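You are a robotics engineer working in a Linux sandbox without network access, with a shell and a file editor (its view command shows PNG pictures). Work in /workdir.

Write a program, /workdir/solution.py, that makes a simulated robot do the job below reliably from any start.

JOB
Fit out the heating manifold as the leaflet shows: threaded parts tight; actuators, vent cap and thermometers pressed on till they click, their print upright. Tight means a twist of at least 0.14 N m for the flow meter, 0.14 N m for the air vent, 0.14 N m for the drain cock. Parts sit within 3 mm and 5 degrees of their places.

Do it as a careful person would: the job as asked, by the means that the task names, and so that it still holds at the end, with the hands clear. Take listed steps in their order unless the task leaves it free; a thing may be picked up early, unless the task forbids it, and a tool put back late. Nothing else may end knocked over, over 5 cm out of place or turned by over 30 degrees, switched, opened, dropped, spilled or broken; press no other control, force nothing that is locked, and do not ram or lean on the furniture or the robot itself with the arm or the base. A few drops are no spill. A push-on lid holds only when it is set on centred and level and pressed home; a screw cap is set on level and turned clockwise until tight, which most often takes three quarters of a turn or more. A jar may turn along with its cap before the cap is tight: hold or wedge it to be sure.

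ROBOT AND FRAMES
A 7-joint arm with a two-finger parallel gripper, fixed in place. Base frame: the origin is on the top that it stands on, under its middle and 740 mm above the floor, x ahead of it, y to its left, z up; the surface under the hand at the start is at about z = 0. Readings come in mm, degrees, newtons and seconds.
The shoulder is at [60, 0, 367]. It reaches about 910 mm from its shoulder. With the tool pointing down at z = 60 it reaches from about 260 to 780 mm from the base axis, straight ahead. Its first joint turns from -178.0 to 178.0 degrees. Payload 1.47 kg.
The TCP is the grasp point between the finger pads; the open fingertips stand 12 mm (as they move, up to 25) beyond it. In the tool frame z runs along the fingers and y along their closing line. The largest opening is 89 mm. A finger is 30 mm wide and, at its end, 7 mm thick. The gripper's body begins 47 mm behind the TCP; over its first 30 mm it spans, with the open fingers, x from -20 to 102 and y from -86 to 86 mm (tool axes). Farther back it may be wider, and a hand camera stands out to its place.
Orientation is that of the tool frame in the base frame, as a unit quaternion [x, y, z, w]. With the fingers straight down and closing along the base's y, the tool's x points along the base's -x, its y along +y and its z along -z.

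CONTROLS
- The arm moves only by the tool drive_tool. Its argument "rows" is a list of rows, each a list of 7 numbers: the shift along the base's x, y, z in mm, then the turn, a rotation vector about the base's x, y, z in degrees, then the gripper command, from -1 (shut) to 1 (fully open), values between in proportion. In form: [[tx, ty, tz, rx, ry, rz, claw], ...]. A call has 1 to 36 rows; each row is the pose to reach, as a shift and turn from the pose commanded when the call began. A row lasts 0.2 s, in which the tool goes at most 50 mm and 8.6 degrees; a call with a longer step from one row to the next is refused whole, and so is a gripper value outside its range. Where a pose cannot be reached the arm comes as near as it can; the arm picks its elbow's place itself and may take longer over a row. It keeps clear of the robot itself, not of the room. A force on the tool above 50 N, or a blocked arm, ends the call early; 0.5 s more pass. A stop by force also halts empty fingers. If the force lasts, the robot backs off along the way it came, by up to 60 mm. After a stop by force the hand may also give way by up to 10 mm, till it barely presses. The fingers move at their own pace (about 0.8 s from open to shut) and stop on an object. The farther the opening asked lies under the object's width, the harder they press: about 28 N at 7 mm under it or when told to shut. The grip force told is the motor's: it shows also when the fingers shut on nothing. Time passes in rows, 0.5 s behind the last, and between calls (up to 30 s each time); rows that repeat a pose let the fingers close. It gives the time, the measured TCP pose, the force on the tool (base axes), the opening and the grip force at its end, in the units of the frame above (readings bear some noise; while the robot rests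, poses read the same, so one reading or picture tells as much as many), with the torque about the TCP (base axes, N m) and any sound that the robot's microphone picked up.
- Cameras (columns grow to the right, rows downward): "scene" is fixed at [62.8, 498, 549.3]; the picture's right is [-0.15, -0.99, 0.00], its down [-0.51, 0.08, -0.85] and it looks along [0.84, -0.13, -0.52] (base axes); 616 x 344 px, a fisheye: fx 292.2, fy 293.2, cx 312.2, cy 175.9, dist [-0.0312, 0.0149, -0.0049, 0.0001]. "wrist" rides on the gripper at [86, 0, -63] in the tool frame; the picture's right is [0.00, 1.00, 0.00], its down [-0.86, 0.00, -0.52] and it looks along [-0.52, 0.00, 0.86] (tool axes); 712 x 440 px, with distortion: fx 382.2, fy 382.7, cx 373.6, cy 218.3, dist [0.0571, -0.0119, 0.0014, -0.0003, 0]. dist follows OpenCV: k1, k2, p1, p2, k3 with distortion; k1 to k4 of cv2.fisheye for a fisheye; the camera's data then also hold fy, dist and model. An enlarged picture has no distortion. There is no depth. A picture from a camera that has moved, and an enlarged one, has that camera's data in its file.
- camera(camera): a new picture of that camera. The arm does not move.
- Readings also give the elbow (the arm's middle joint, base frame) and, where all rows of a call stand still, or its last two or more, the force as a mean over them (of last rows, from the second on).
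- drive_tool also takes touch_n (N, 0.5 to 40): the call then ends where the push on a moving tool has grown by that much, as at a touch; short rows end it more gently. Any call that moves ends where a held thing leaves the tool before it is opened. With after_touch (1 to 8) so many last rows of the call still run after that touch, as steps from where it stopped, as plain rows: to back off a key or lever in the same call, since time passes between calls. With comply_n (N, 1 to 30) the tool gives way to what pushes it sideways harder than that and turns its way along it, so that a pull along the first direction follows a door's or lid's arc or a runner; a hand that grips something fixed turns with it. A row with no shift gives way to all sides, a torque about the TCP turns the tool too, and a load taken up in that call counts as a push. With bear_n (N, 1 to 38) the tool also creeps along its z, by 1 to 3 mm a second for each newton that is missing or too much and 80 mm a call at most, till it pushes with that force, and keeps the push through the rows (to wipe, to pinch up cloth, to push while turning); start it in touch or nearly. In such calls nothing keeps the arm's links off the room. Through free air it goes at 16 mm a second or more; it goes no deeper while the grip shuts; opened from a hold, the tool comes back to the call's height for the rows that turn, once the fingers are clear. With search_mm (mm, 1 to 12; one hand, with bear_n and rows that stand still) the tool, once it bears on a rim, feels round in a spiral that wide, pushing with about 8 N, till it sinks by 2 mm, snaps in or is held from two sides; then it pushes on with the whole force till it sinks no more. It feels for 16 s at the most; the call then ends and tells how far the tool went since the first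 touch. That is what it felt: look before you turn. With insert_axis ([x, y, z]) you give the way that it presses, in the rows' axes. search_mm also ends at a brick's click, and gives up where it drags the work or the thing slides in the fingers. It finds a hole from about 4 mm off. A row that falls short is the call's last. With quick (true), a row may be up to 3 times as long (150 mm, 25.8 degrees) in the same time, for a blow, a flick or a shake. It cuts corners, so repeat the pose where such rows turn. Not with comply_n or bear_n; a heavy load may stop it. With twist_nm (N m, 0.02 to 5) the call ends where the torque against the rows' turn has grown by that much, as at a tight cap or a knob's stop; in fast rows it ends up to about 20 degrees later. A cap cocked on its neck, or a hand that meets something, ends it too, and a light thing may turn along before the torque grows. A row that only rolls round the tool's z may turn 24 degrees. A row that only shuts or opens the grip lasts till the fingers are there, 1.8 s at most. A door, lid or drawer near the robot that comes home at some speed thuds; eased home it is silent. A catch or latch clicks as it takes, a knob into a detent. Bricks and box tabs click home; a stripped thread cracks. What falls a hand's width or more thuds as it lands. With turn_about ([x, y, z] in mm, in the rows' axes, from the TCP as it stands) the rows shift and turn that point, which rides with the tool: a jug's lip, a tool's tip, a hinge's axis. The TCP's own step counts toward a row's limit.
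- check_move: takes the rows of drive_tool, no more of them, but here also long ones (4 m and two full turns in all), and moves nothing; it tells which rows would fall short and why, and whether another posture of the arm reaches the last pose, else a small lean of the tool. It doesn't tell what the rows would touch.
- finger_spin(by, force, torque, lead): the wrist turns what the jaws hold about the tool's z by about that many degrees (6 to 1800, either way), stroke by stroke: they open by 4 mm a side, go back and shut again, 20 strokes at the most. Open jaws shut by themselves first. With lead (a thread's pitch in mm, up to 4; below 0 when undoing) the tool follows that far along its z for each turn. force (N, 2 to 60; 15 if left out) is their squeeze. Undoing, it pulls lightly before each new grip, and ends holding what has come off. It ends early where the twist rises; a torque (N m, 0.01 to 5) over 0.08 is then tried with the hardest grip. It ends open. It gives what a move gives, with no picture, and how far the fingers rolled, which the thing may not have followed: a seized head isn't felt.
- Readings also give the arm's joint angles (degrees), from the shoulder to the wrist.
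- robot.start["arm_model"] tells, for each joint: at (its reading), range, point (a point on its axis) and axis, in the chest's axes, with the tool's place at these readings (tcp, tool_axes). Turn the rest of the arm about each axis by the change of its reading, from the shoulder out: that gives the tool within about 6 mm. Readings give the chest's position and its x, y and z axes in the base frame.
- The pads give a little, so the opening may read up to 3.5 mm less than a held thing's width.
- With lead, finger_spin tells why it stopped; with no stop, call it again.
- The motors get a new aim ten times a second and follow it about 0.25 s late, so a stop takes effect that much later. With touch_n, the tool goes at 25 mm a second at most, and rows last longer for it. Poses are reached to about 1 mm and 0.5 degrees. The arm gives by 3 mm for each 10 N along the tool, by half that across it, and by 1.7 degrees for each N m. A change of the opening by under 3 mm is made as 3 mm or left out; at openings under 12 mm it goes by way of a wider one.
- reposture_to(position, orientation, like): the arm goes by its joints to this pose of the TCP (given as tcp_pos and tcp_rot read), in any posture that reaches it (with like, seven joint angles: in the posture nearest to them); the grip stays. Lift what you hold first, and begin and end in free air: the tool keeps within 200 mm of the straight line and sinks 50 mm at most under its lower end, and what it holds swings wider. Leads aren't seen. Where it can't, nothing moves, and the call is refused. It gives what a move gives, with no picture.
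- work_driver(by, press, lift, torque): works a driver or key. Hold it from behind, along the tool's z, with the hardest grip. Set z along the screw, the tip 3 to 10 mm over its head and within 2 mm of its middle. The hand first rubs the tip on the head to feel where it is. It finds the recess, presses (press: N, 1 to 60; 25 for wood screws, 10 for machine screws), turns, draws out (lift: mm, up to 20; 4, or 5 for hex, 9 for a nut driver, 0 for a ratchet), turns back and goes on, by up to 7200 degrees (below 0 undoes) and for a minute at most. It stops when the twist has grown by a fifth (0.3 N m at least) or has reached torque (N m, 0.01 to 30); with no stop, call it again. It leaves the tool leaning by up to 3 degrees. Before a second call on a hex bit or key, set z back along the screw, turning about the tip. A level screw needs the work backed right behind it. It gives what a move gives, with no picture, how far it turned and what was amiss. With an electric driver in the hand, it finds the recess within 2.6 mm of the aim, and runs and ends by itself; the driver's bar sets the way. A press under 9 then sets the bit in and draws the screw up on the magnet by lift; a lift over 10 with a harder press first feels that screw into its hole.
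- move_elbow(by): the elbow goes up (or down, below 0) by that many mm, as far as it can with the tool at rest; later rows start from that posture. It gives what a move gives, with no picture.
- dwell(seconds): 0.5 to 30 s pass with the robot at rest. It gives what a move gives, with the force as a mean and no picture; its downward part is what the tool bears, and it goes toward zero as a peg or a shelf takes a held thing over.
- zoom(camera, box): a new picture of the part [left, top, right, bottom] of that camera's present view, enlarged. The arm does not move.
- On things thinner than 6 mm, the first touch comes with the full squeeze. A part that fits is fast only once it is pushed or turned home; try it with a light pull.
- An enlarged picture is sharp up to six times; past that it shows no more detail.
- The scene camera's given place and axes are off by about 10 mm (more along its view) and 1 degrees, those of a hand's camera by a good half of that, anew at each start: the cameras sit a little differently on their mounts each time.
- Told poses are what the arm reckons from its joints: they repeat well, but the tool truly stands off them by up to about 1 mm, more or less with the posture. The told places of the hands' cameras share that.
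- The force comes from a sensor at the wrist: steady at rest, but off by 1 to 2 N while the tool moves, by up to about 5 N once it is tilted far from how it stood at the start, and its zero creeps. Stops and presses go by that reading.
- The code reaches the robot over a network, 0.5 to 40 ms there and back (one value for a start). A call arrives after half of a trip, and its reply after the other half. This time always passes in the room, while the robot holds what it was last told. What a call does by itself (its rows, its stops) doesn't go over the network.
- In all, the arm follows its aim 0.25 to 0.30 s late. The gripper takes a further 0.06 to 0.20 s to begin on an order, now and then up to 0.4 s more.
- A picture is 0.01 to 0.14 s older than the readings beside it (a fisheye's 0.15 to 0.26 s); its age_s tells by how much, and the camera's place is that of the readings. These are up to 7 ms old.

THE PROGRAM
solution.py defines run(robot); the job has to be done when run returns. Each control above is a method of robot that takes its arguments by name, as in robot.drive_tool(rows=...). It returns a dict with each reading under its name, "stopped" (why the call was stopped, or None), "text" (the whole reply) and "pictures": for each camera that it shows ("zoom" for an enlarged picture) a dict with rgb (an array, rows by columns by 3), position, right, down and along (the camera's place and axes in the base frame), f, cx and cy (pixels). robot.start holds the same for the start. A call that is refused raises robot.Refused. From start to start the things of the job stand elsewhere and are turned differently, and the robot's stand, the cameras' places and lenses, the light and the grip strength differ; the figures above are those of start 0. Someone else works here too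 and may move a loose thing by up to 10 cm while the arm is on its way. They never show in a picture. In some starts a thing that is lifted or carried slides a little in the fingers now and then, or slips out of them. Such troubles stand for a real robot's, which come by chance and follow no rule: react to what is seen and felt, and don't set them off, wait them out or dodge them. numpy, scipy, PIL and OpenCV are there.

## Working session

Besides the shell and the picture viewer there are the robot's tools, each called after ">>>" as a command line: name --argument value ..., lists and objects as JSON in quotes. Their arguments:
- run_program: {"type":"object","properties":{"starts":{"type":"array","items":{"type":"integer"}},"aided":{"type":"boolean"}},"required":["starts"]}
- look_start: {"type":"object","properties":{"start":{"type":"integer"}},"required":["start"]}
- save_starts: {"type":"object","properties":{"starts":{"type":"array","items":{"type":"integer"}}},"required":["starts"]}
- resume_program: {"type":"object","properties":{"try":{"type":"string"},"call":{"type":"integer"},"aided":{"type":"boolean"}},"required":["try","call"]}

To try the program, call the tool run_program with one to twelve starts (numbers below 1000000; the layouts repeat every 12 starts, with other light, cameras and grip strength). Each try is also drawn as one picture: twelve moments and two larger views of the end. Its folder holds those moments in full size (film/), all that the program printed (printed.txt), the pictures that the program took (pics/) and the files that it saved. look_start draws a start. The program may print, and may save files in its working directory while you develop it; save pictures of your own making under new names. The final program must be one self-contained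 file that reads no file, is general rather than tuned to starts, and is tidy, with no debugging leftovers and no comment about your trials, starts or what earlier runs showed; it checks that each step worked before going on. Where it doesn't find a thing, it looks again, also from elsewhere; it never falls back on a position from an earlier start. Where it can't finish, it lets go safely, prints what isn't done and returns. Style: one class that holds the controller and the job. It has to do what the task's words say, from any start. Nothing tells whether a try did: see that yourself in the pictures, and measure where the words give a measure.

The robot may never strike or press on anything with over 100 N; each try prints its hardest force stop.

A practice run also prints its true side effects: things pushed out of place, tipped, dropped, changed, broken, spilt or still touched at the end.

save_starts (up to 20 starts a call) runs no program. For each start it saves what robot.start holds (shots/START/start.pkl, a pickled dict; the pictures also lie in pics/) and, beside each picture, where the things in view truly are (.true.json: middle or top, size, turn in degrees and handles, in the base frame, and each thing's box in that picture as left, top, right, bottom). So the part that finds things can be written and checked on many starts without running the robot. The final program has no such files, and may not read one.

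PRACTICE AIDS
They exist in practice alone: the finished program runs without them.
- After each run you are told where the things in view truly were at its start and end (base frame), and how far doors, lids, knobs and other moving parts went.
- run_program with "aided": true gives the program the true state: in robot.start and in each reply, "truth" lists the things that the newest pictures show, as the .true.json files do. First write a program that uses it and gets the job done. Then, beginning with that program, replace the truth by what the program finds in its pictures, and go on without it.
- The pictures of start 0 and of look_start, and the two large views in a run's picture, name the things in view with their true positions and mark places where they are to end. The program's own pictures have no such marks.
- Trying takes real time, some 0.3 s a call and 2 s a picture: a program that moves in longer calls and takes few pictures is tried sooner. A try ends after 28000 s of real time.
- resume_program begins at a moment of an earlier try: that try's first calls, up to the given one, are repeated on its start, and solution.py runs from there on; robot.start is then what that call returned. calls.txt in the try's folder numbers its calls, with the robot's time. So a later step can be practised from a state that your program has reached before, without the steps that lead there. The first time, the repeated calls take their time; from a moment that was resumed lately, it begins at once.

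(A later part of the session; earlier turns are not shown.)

```bash
cd /workdir; ./lg 037_start1 1386 1398 | cut -c1-200; grep -a "^139[0-7] " runs/037_start1/log.txt | cut -c1-160; echo; grep -a -B6 "steps farther" runs/037_start1/log.txt | cut -c1-220 | head -9; tail -n +1 runs/037_start1/calls.txt | sed -n '1393,1397p' | cut -c1-400
```

```text
1386 t=2441 repos [ -64 -27 -2 161 11 56 -143] p [ 187.1 -211.3 213.6] F [1.3 -0.9 1.5] w 0.0
 TRUE {centre: [183 -126 72] yaw: 14 tilt: 0 foot_top_z: [57 86]}
1388 t=2444 repos [ -35 -20 -15 150 66 19 -104] p [ 366.8 -333.3 320.5] F [0.8 -1 1.5] w 0.0
1389 t=2445 repos [ -8 -13 -24 140 121 -18 -64] p [ 357.4 -328.4 308.6] F [0.9 -0.9 1.5] w 0.0
1390 t=2447 repos [ 4 3 -17 153 147 -34 -44] p [ 216. -152.3 160. ] F [1.4 -0.9 1.8] w 0.0
1391 t=2448 repos [ 10 14 -27 154 145 -22 -42] p [ 207.5 -167.6 112.6] F [1.5 -0.4 2] w 0.0
 TRUE {centre: [183 -126 72] yaw: 14 tilt: 0 foot_top_z: [57 86]}
EXAMINE valve insert [ 189.3 -200. 20. ] False
TROUBLE no valve insert was found
RECOVER
1393 t=2450 dwell {seconds: 1} p [ 207.9 -167.7 112.9] F [1.4 -0.6 1.8] w 0.0
CHECK 1393 actuator 6
TAKE actuator [-126. -198.4 20. ] [ 8.2 -5.8 0. ] lean 45 0 cost 7
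1394 t=2454 drive {n: 1 [0 0 0 0 0 0 0.2]} p [ 207.8 -167.7 112.8] F [1.3 -0.8 1.9] w 51.5
1395 t=2456 repos [ 10 10 -22 155 138 -20 -39] p [ 240.4 -161. 116.6] F [24.8 25.1 11.7] w 49.2 the force on the tool passed its limit at 115 N (the readings are from after the stop); the commanded po
TROUBLE a move was stopped: the force on the tool passed its limit at 115 N (the readings are from after the stop); the commanded pose is now the measured one
RECOVER
1396 t=2457 dwell {seconds: 1} p [ 237.2 -159.6 118. ] F [20.7 27.7 12.8] w 48.0
1397 t=2459 drive {touch_n: 20 n: 9 [2.6 13.2 42.9 0 0 0 0.2]} p [ 233.4 -157.4 119.5] F [1.9 0.6 0.7] w 52.0 stopped in row 4: touch;
CHECK 1397 actuator 6
TAKE actuator [-126. -198.4 20. ] [ 8.2 -5.8 0. ] lean 45 0 cost 7
1398 t=2461 drive {n: 1 [0 0 0 0 0 0 0.2]} p [ 233.3 -157.5 119.5] F [2.4 1.1 0.3] w 52.0
1390 t=2447 repos [  4   3 -17 153 147 -34 -44] p [ 216.  -152.3  160. ] F [1.4, -0.9, 1.8] T [0.2, 0.17, -0.08] w 0.0 g 22.8 |  
1391 t=2448 repos [ 10  14 -27 154 145 -22 -42] p [ 207.5 -167.6  112.6] F [1.5, -0.4, 2.0] T [0.13, 0.19, -0.07] w 0.0 g 22.7 |  
1392 shot 293
1393 t=2450 dwell {'seconds': 1} p [ 207.9 -167.7  112.9] F [1.4, -0.6, 1.8] T [0.17, 0.16, -0.07] w 0.0 g 22.5 |  
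1394 t=2454 drive {'n': 1, 'last': [0.0, 0.0, 0.0, 0.0, 0.0, 0.0, 0.2]} p [ 207.8 -167.7  112.8] F [1.3, -0.8, 1.9] T [0.19, 0.15, -0.08] w 51.5 g 0.0 |  
1395 t=2456 repos [ 10  10 -22 155 138 -20 -39] p [ 240.4 -161.   116.6] F [24.8, 25.1, 11.7] T [0.27, -0.27, 0.87] w 49.2 g 9.5 | the force on the tool passed 
1396 t=2457 dwell {'seconds': 1} p [ 237.2 -159.6  118. ] F [20.7, 27.7, 12.8] T [0.31, -0.27, 0.89] w 48.0 g 7.1 |  
1397 t=2459 drive {'touch_n': 20, 'n': 9, 'last': [2.6, 13.2, 42.9, 0.0, 0.0, 0.0, 0.2]} p [ 233.4 -157.4  119.5] F [1.9, 0.6, 0.7] T [0.23, 0.19, -0.02] w 52.0

563 t=1015 drive {'touch_n': 5, 'n': 12, 'last': [-29.5, -5.1, -47.5, 0.1, 0.1, 0.5, -0.1]} p [223.1 242.8  31.2] F [1.3, 1.8, 1.3] T [-0.22, 0.07, 0.11] w 40.8 g 0.0 |  
564 t=1016 drive {'n': 1, 'last': [0.0, 0.0, 0.0, 0.0, 0.0, 0.0, -1.0]} p [222.8 242.9  30.7] F [1.3, 1.8, 1.2] T [-0.22, 0.05, 0.11] w 28.8 g 27.8 |  
565 t=1017 drive {'n': 1, 'last': [0.0, 0.0, 2.0, 0.0, 0.0, 0.0, -1.0]} p [222.8 242.6  32.5] F [1.2, 1.9, 0.0] T [-0.24, 0.06, 0.12] w 28.8 g 28.1 |  
566 t=1019 drive {'n': 5, 'last': [0.0, 0.0, 70.0, 0.0, 0.0, 0.0, -1.0]} p [222.4 243.  103.1] F [1.2, 1.7, -0.2] T [-0.21, 0.08, 0.09] w 28.8 g 27.8 |  
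567 t=1020 repos [  -4    7   48  142   14   60 -156] p [222.7 243.3 163.2] F [1.3, 1.7, 0.0] T [-0.2, 0.08, 0.1] w 28.8 g 27.6 |  
568 t=1021 repos [  -6    8   46  142   14   62 -150] p [236.5 229.4 163.4] F [1.1, 2.0, -0.2] T [-0.25, 0.06, 0.13] w 28.8 g 28.0 |  
568 drive_tool {'n': 4, 'last': [44.2, -64.2, 1.7, -14.4, 2.0, -31.5, -0.2]} REFUSED row 1 steps farther than a row can; nothing moved [  -5.6    7.5   45.9  141.8   13.6   61.6 -150.5] 0 0
TROUBLE row 1 steps farther than a row can; nothing moved
1393 2450.0 s dwell
1394 2453.5 s drive_tool
1395 2455.8 s reposture_to
1396 2457.3 s dwell
1397 2458.6 s drive_tool
```

```bash
cd /workdir; ./ev 037_start2 100 | grep -v "^EXAMINE.*False\|slipped out" | cut -c1-90 | paste - - | head -70
```

```text
CHECK 29 make_room	CHECK 29 flow meter 1
TAKE flow meter [57 257 10] [1 9 -1 ] lean 65 1 cost 21	DROP flow meter [275 94 164]
EXAMINE flow meter [265 286 20 ] (([242.5, 289.6, 15]), 94, True, (0.5))	CHECK 86 flow meter 1
TAKE flow meter [105 359 10] [2 -9 -1 ] lean 75 0 cost 20	CHECK 166 flow meter 2
TAKE flow meter [67 446 10] [8 -4 -1 ] lean 55 0 cost 35	DROP flow meter [278 536 107]
CHECK 183 flow meter 2	TAKE flow meter [402 566 10] [-2 -9 -1 ] lean 55 0 cost 21
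CHECK 261 flow meter 3	DRAG flow meter [242 289 15]
EXAMINE flow meter [278 127 20 ] (([272.8, 110.9, 31]), 44, True, (0.68))	DRAG flow meter [272 110 31]
EXAMINE flow meter [261 286 20 ] (([287.1, 289.8, 15]), 92, True, (0.52))	DRAG flow meter [287 289 15]
TROUBLE the hand cannot get at the flow meter	CHECK 369 lock ring 1
TAKE lock ring [32 383 7 ] [0 0 10] lean 0 0 cost 0	DROP lock ring [86 376 122 ]
CHECK 386 lock ring 1	TAKE lock ring [74 407 7 ] [0 0 10] lean 0 0 cost 0
CHECK 419 lock ring 2	TAKE lock ring [402 488 7 ] [0 0 10] lean 0 0 cost 0
DROP lock ring [366 287 177]	CHECK 437 lock ring 2
TAKE lock ring [422 172 7 ] [0 0 10] lean 0 0 cost 12	CHECK 467 drain cock 5
TAKE drain cock [409 384 13] [1 9 0] lean 55 0 cost 12	DROP drain cock [416 218 255 ]
CHECK 486 drain cock 5	TAKE drain cock [402 137 13] [-7 -7 0] lean None None cost 22
TAKE drain cock [74 449 13] [6 -7 0] lean 45 0 cost 11	CHECK 600 air vent 0
TAKE air vent [288 717 16] [7 -6 0] lean 65 0 cost 24	DROP air vent [342 114 203]
CHECK 616 air vent 0	DRAG air vent [128 144 16]
TAKE air vent [361 222 16] [4 9 0] lean 65 0 cost 76	CHECK 699 vent cap 0
EXAMINE vent cap [236 134 7] (([252.7, 120.1, 17]), 73, True, (0.55))	TAKE vent cap [265 656 7 ] [0 0 10] lean 0 0 cost 8
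DROP vent cap [362 557 148]	CHECK 764 vent cap 0
TAKE vent cap [402 520 7 ] [0 0 10] lean 0 0 cost 8	CHECK 801 valve insert 6
TAKE valve insert [103 -170 14] [0 0 10] lean 30 0 cost 4	DROP valve insert [223 148 163]
CHECK 958 valve insert 6	TAKE valve insert [453 -194 14] [0 0 10] lean 15 0 cost 5
CHECK 1008 valve insert 7	DRAG valve insert [449 66 10]
DRAG valve insert [449 66 10]	DRAG valve insert [449 67 10]
TAKE red thermometer [456 46 12] [-2 -6 7] lean None None cost 73	TAKE valve insert [451 68 10] [8 -3 2] lean None None cost 28
TAKE valve insert [74 449 10] [-9 -1 2] lean 45 0 cost 18	DROP valve insert [98 421 123]
CHECK 1678 valve insert 7	TROUBLE no valve insert was found
CHECK 1825 valve insert 8	TROUBLE no valve insert was found
CHECK 1960 actuator 6	TAKE actuator [411 -106 20 ] [-5 8 0 ] lean 55 0 cost 8
DROP actuator [199 173 165]	CHECK 1987 actuator 6
TAKE actuator [332 -149 26] [0 0 10] lean 0 0 cost 0	CHECK 2023 blue thermometer 9
TAKE blue thermometer [227 -250 14] [0 0 10] lean 0 0 cost 0	DROP blue thermometer [371 -74 178]
CHECK 2042 blue thermometer 9	TAKE blue thermometer [398 3 14] [0 0 -10] lean 120 0 cost 72
TAKE blue thermometer [406 -119 19] [-9 3 0 ] lean 65 0 cost 10	CHECK 2122 red thermometer 4
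TAKE red thermometer [439 -273 12] [-6 1 7] lean 0 0 cost 0	DROP red thermometer [313 320 128]
CHECK 2144 red thermometer 4	TAKE red thermometer [440 241 14] [-0 0 -10] lean None None cost 11
TAKE red thermometer [74 449 14] [-0 -0 -10] lean 120 0 cost 39	TAKE red thermometer [74 449 19] [-6 -7 0 ] lean 65 0 cost 32
```

```bash
cd /workdir && wc -l dev/*.py && cat m mk.sh rs
```

```text
EXP 021/022: insert is a progressive press fit: in grip 9N->foot 70, 16N->66, fingertip ~26N -> home foot 57 (no sound). thermometer: first bump at foot 71 (~18N), 62 at 22N, 'heard: snap' at ~28N -> foot 58 top 87. bear_n overshoots (52N stop) at break-through; pushing down gives radial-outward lateral force (~0.4*F) -> null it. Actuator on unseated insert tips over. After bear the commanded pose stays ~0.4mm/N lower.
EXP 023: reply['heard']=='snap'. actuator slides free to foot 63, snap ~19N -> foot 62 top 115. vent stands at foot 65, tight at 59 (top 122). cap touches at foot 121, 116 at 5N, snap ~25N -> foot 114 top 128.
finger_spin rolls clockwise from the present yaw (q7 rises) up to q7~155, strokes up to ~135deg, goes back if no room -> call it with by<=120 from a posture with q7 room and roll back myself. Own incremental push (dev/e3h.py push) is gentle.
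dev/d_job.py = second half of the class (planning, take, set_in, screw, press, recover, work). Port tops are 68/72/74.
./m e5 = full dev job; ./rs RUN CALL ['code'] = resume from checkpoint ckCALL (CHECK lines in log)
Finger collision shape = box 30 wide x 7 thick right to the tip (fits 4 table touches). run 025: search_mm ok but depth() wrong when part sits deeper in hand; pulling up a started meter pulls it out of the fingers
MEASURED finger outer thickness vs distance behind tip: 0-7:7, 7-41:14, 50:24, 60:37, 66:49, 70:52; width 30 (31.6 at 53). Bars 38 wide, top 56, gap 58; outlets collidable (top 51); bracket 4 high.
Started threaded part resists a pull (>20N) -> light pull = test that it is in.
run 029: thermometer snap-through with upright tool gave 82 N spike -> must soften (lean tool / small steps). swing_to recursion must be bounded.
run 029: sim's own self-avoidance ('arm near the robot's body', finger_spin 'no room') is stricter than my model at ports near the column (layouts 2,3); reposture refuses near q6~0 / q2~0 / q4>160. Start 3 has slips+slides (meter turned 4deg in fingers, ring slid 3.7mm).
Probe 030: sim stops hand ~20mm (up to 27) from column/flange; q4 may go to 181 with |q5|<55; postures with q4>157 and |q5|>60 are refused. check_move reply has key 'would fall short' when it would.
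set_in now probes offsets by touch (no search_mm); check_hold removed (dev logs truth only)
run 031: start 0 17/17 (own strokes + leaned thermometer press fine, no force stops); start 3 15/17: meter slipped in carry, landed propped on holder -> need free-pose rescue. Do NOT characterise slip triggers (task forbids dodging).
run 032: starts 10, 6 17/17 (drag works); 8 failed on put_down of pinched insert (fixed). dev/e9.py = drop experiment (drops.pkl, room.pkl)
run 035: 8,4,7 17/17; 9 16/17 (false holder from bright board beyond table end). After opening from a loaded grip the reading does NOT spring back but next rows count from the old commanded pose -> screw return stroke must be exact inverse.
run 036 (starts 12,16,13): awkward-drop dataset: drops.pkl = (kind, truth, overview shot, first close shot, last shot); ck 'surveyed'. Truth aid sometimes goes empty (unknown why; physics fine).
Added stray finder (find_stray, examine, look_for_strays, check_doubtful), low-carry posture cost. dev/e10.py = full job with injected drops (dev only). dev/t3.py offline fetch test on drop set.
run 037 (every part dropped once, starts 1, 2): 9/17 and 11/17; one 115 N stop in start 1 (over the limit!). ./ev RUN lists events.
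  2144 dev/_all.py
   221 dev/a_geo.py
   156 dev/b_grip.py
   645 dev/b_vis.py
    49 dev/base.py
   432 dev/c_job.py
    28 dev/cal1.py
    30 dev/cal2.py
    17 dev/cal3.py
    14 dev/carry.py
   586 dev/d_job.py
    12 dev/data.py
     8 dev/drops.py
    22 dev/e1.py
    31 dev/e10.py
    13 dev/e2.py
    93 dev/e3.py
    81 dev/e3h.py
     7 dev/e4.py
     4 dev/e5.py
    26 dev/e7.py
    47 dev/e8.py
    42 dev/e9.py
    15 dev/holds.py
    20 dev/ins.py
    45 dev/kin.py
    16 dev/mos.py
    14 dev/off.py
    63 dev/plan.py
    31 dev/prof.py
     4 dev/sh.py
    17 dev/t.py
     6 dev/t2.py
     9 dev/t3.py
    17 dev/t8.py
    10 dev/t9.py
    13 dev/tile.py
    31 dev/vt.py
   124 dev/z_dev.py
  5143 total
#!/bin/bash
cd /workdir; ./mk.sh dev/a_geo.py dev/b_vis.py dev/b_grip.py dev/c_job.py dev/d_job.py dev/z_dev.py dev/$1.py; python3 -c "import solution"
#!/bin/bash
cat "$@" > /workdir/solution.py
#!/bin/bash
# rs RUNDIR CALL : build a dev solution that resumes the job from a checkpoint
cat > /workdir/dev/e6.py <<P


def run(robot):
    j = Dev(robot, resume=('$(basename $(ls -d /workdir/runs/$1* | tail -1))', $2))
    ${3:-pass}
    j.assemble()
    j.report()
P
/workdir/m e6
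```

```bash
cd /workdir && cat dev/a_geo.py
```

```text
"""Fits out the heating manifold with one arm and its wrist camera.

Lengths are in mm and angles in degrees.  A part's pose is the middle of its foot and the direction
of its axis.  The manifold's frame has x from the blue bar to the red one and y along the bars,
towards the ball valves.
"""
from functools import lru_cache
from itertools import chain, product
from types import SimpleNamespace as Record

import cv2
import numpy as np
from scipy.optimize import least_squares
from scipy.spatial.transform import Rotation

X, Y, Z = np.eye(3)


# ---------------------------------------------------------------- rotations

def unit(v):
    v = np.asarray(v, float)
    return v / np.maximum(np.linalg.norm(v, axis=-1, keepdims=True), 1e-12)


def turn(vector):
    """Rotation matrix of a rotation vector in degrees."""
    return Rotation.from_rotvec(vector, degrees=True).as_matrix()


def turn_between(a, b):
    """Rotation vector in degrees that takes orientation a to orientation b."""
    return Rotation.from_matrix(b @ a.T).as_rotvec(degrees=True)


def angle(a, b):
    return np.degrees(np.arccos(np.clip(unit(a) @ unit(b), -1, 1)))


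def heading(degrees):
    return np.array([np.cos(np.radians(degrees)), np.sin(np.radians(degrees)), 0])


def bearing(v):
    return np.degrees(np.arctan2(v[1], v[0]))


def frame_along(z):
    """Some right-handed frame whose third axis is z."""
    x = unit(np.cross(Y if abs(z[1]) < 0.9 else X, z))
    return np.c_[x, np.cross(z, x), z]


def tool_down(yaw, pitch=0):
    """Fingers down with the camera on the side of bearing yaw; a positive pitch lifts the camera."""
    return turn(Z * yaw) @ np.diag([1.0, -1, -1]) @ turn(Y * pitch)


def about_y(a):
    c, s, o, z = np.cos(a), np.sin(a), np.ones_like(a), np.zeros_like(a)
    return np.stack([c, z, s, z, o, z, -s, z, c], -1).reshape(*np.shape(a), 3, 3)


def about_z(a):
    c, s, o, z = np.cos(a), np.sin(a), np.ones_like(a), np.zeros_like(a)
    return np.stack([c, -s, z, s, c, z, z, z, o], -1).reshape(*np.shape(a), 3, 3)


# ---------------------------------------------------------------- the arm

SHOULDER = np.array([60.0, 0, 367])
UPPER_ARM = np.array([52.5, 0, 293])
FOREARM = np.array([-77.5, 0, 342.5])
WRIST_TO_TCP = np.array([-76, 0, 246.8])
FLANGE = np.diag([-1.0, -1, 1])
JOINT_LOW = np.array([-170, -108, -170, 32, -171, -85, -170])
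JOINT_HIGH = np.array([170, 108, 170, 178, 171, 118, 170])
FULL_OPENING = 88.9

UPPER_SPHERES = np.array([[0, 0, 90, 62], [0, 0, 150, 56], [15, 0, 210, 56], [52, 35, 293, 54], [52, -35, 293, 54]])
FOREARM_SPHERES = np.array([[-55, 0, 45, 60], [-77, 0, 110, 48], [-77, 0, 170, 46], [-77, 0, 225, 48], [-77, 0, 280, 54]])
WRIST_SPHERES = np.array([[0, 28, 0, 44], [0, -28, 0, 44], [-38, 0, 0, 44], [-76, 0, 5, 43], [-76, 0, 45, 42], [-76, 0, 80, 41]])


def link_frames(q):
    """Orientation and origin of upper arm, forearm, wrist and tool; q may be a stack of postures."""
    q = np.radians(q).T
    upper = about_z(q[0]) @ about_y(q[1]) @ about_z(q[2])
    fore = upper @ about_y(q[3])
    wrist = fore @ about_z(q[4]) @ about_y(q[5])
    elbow_at = SHOULDER + upper @ UPPER_ARM
    wrist_at = elbow_at + fore @ FOREARM
    return [(upper, SHOULDER + 0 * elbow_at), (fore, elbow_at), (wrist, wrist_at),
            (wrist @ about_z(q[6]) @ FLANGE, wrist_at + wrist @ WRIST_TO_TCP)]


def postures(pos, rot, step=2.5):
    """All postures that reach a tool pose, in closed form, for a sweep of the last joint."""
    q7 = np.radians(np.arange(JOINT_LOW[6], JOINT_HIGH[6], step))
    wrist = rot @ FLANGE @ about_z(-q7)
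    reach = pos - wrist @ WRIST_TO_TCP - SHOULDER
    a, b = np.linalg.norm(UPPER_ARM), np.linalg.norm(FOREARM)
    found = []
    with np.errstate(invalid='ignore'):
        bend = np.arccos(((reach ** 2).sum(1) - a * a - b * b) / (2 * a * b))
        q4 = bend + np.arctan2(UPPER_ARM[0], UPPER_ARM[2]) - np.arctan2(FOREARM[0], FOREARM[2])
        in_fore = about_y(-q4) @ UPPER_ARM + FOREARM
        in_wrist = np.einsum('nij,ni->nj', wrist, reach)
        spread = np.arccos(in_fore[:, 2] / np.hypot(in_wrist[:, 0], in_wrist[:, 2]))
        for side in (1, -1):
            q6 = (np.arctan2(-in_wrist[:, 0], in_wrist[:, 2]) + side * spread + np.pi) % (2 * np.pi) - np.pi
            rolled = wrist @ about_y(-q6)
            local = np.einsum('nij,ni->nj', rolled, reach) / in_fore[:, :1]
            q5 = np.arctan2(-local[:, 1], local[:, 0])
            upper = rolled @ about_z(-q5) @ about_y(-q4)
            for s in (1, -1):
                found.append(np.c_[np.arctan2(s * upper[:, 1, 2], s * upper[:, 0, 2]), s * np.arccos(upper[:, 2, 2]),
                                   np.arctan2(s * upper[:, 2, 1], -s * upper[:, 2, 0]), q4, q5, q6, q7])
        q = np.degrees(np.vstack(found))
        return q[((q > JOINT_LOW) & (q < JOINT_HIGH)).all(1)]


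def follow(q, pos, rot):
    """The posture that the arm drifts into when it drives from q to a nearby tool pose, or None."""
    q = np.array(q, float)
    for _ in range(40):
        (upper, _), (fore, elbow), (wrist, wrist_at), (tool, tcp) = link_frames(q)
        error = np.r_[(pos - tcp) / 300, np.radians(turn_between(tool, rot))]
        if np.abs(error).max() < 1e-3:
            return q if ((q > JOINT_LOW - 3) & (q < JOINT_HIGH + 3)).all() else None
        axes = np.array([Z, heading(q[0] + 90), upper[:, 2], upper[:, 1], fore[:, 2], wrist[:, 1], tool[:, 2]])
        points = np.array([SHOULDER, SHOULDER, SHOULDER, elbow, wrist_at, wrist_at, tcp])
        jacobian = np.r_[np.cross(axes, tcp - points).T / 300, axes.T]
        change = np.degrees(jacobian.T @ np.linalg.solve(jacobian @ jacobian.T + 1e-4 * np.eye(6), error))
        q += change * min(1, 8 / np.abs(change).max())
    return None


def awkwardness(q):
    """How far postures are from an elbow-up one with room in every joint."""
    elbow = link_frames(q)[1][1]
    limits = np.maximum(0, 22 - np.minimum(q - JOINT_LOW, JOINT_HIGH - q)).sum(-1)
    return (0.25 * (660 - elbow[..., 2]) + 0.35 * np.abs(q[..., 2]) + 0.2 * np.abs(q[..., 4])
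            + 0.1 * np.abs(q[..., 6]) + 1.5 * limits + 1.5 * np.maximum(0, 20 - np.abs(q[..., 5])))


def fingertip(opening):
    """How far the fingertips stand beyond the TCP."""
    return np.sqrt(55 ** 2 - (opening / 2 - 9) ** 2) - 29.9


@lru_cache(maxsize=None)
def hand_spheres(opening):
    """Fingers, linkage, body and camera as spheres (x, y, z, radius) in the tool frame."""
    finger = [(x, 3.5, 3.5, 3.5) for x in (-11.5, -5.75, 0, 5.75, 11.5)]
    finger += [(x, out, 0.4, 0.5) for x in (-14.6, 14.6) for out in (0.4, 6.6)]
    finger += [(x, out, back, 0.5) for x in (-14.6, 14.6) for out in (0.4, 13.6) for back in (7.4, 18, 29, 40)]
    finger += [(x, 13.6, 7.4, 0.5) for x in (-7, 0, 7)]
    finger += [(x, 7, back, 7) for back in (14, 21, 28, 35, 42) for x in (-8, 0, 8)]
    finger += [(x, out, back, 14) for out, back in ((8, 54), (22, 66), (38, 77), (34, 93)) for x in (-3, 3)]
    spheres = [(x, side * (opening / 2 + out), fingertip(opening) - back, r)
               for x, out, back, r in finger for side in (1, -1)]
    spheres += [(0, y, -66, 20) for y in (-32, -16, 0, 16, 32)] + [(0, y, -92, 30) for y in (-24, 0, 24)]
    spheres += [(0, 14, -125, 40), (0, -14, -125, 40), (-42, 0, -92, 26), (-42, 0, -115, 26)]
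    spheres += [(90, 0, -78, 28), (68, 0, -102, 14), (48, 0, -118, 14)]
    return np.array(spheres)


# ---------------------------------------------------------------- solids and clearance

def box(middle, half, rot=np.eye(3)):
    return np.r_[middle, np.ravel(rot), half, 0]


def cylinder(foot, axis, low, high, radius):
    return np.r_[foot + axis * (low + high) / 2, frame_along(axis).ravel(), radius, radius, (high - low) / 2, 1]


# The column is taken as wide as the berth that the arm's controller gives it.
ROBOT_STAND = [box([4, 42, 86], [142, 177, 19]), cylinder(np.zeros(3), Z, 0, 70, 115),
               cylinder(SHOULDER * [1, 1, 0], Z, 100, 138, 84), cylinder(SHOULDER * [1, 1, 0], Z, 100, 310, 68),
               cylinder(np.array([-100.0, 172, 0]), Z, 100, 760, 42), box([-88, 178, 820], [65, 65, 65])]


def clearance(solids, points, radii, cap=40):
    """Least gap, up to cap, between the solids and each set of spheres in points[set, sphere]."""
    solids = np.asarray(solids)
    flat = points.reshape(-1, 3)
    reach = np.broadcast_to(radii, points.shape[:-1]).ravel()
    gaps = np.full(len(flat), float(cap))
    low, high = flat.min(0) - radii.max() - cap, flat.max(0) + radii.max() + cap
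    extent = np.einsum('nij,nj->ni', np.abs(solids[:, 3:12].reshape(-1, 3, 3)), solids[:, 12:15])
    for solid in solids[((solids[:, :3] + extent > low) & (solids[:, :3] - extent < high)).all(1)]:
        local = np.abs((flat - solid[:3]) @ solid[3:12].reshape(3, 3))
        if solid[15]:
            local[:, 0], local[:, 1] = np.hypot(local[:, 0], local[:, 1]), -1e3
        a, b, c = (local - solid[12:15]).T
        outside = np.sqrt(np.maximum(a, 0) ** 2 + np.maximum(b, 0) ** 2 + np.maximum(c, 0) ** 2)
        np.minimum(gaps, outside + np.minimum(np.maximum(np.maximum(a, b), c), 0) - reach, out=gaps)
    return gaps.reshape(points.shape[:-1]).min(-1)


def carry_spheres(spheres, rot, pos):
    """Middles of spheres that ride with a stack of frames."""
    return spheres[:, :3] @ np.swapaxes(rot, -1, -2) + pos[..., None, :]


def arm_clearance(solids, q, hand):
    """Least gap of the links to the solids, and of wrist and hand to the arm itself, for each posture."""
    frames, hand = link_frames(q), hand[hand[:, 3] > 10]
    upper, fore, wrist, tool = (carry_spheres(s, *f) for s, f in
                                zip((UPPER_SPHERES, FOREARM_SPHERES, WRIST_SPHERES, hand), frames))
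    radii = np.r_[UPPER_SPHERES[1:, 3], FOREARM_SPHERES[:, 3], WRIST_SPHERES[:, 3]]
    gap = clearance(solids, np.concatenate([upper[:, 1:], fore, wrist], 1), radii)
    joint = SHOULDER + about_z(np.radians(q[:, 0]))[:, None, :, 1] * np.array([[-25.0], [25]])
    near = np.concatenate([joint, upper[:, :3], fore[:, :3]], 1)
    near_radii = np.r_[50, 50, UPPER_SPHERES[:3, 3] - 8, FOREARM_SPHERES[:3, 3] - 4]
    far, far_radii = np.concatenate([wrist, tool], 1), np.r_[WRIST_SPHERES[:, 3], hand[:, 3]]
    apart = np.linalg.norm(near[:, :, None] - far[:, None], axis=-1) - near_radii[:, None] - far_radii
    folded = 4 * (159 - q[:, 3]) + 2.5 * np.maximum(0, 70 - np.abs(q[:, 4]))
    return np.minimum(np.minimum(gap, folded), apart.min((1, 2)))
```

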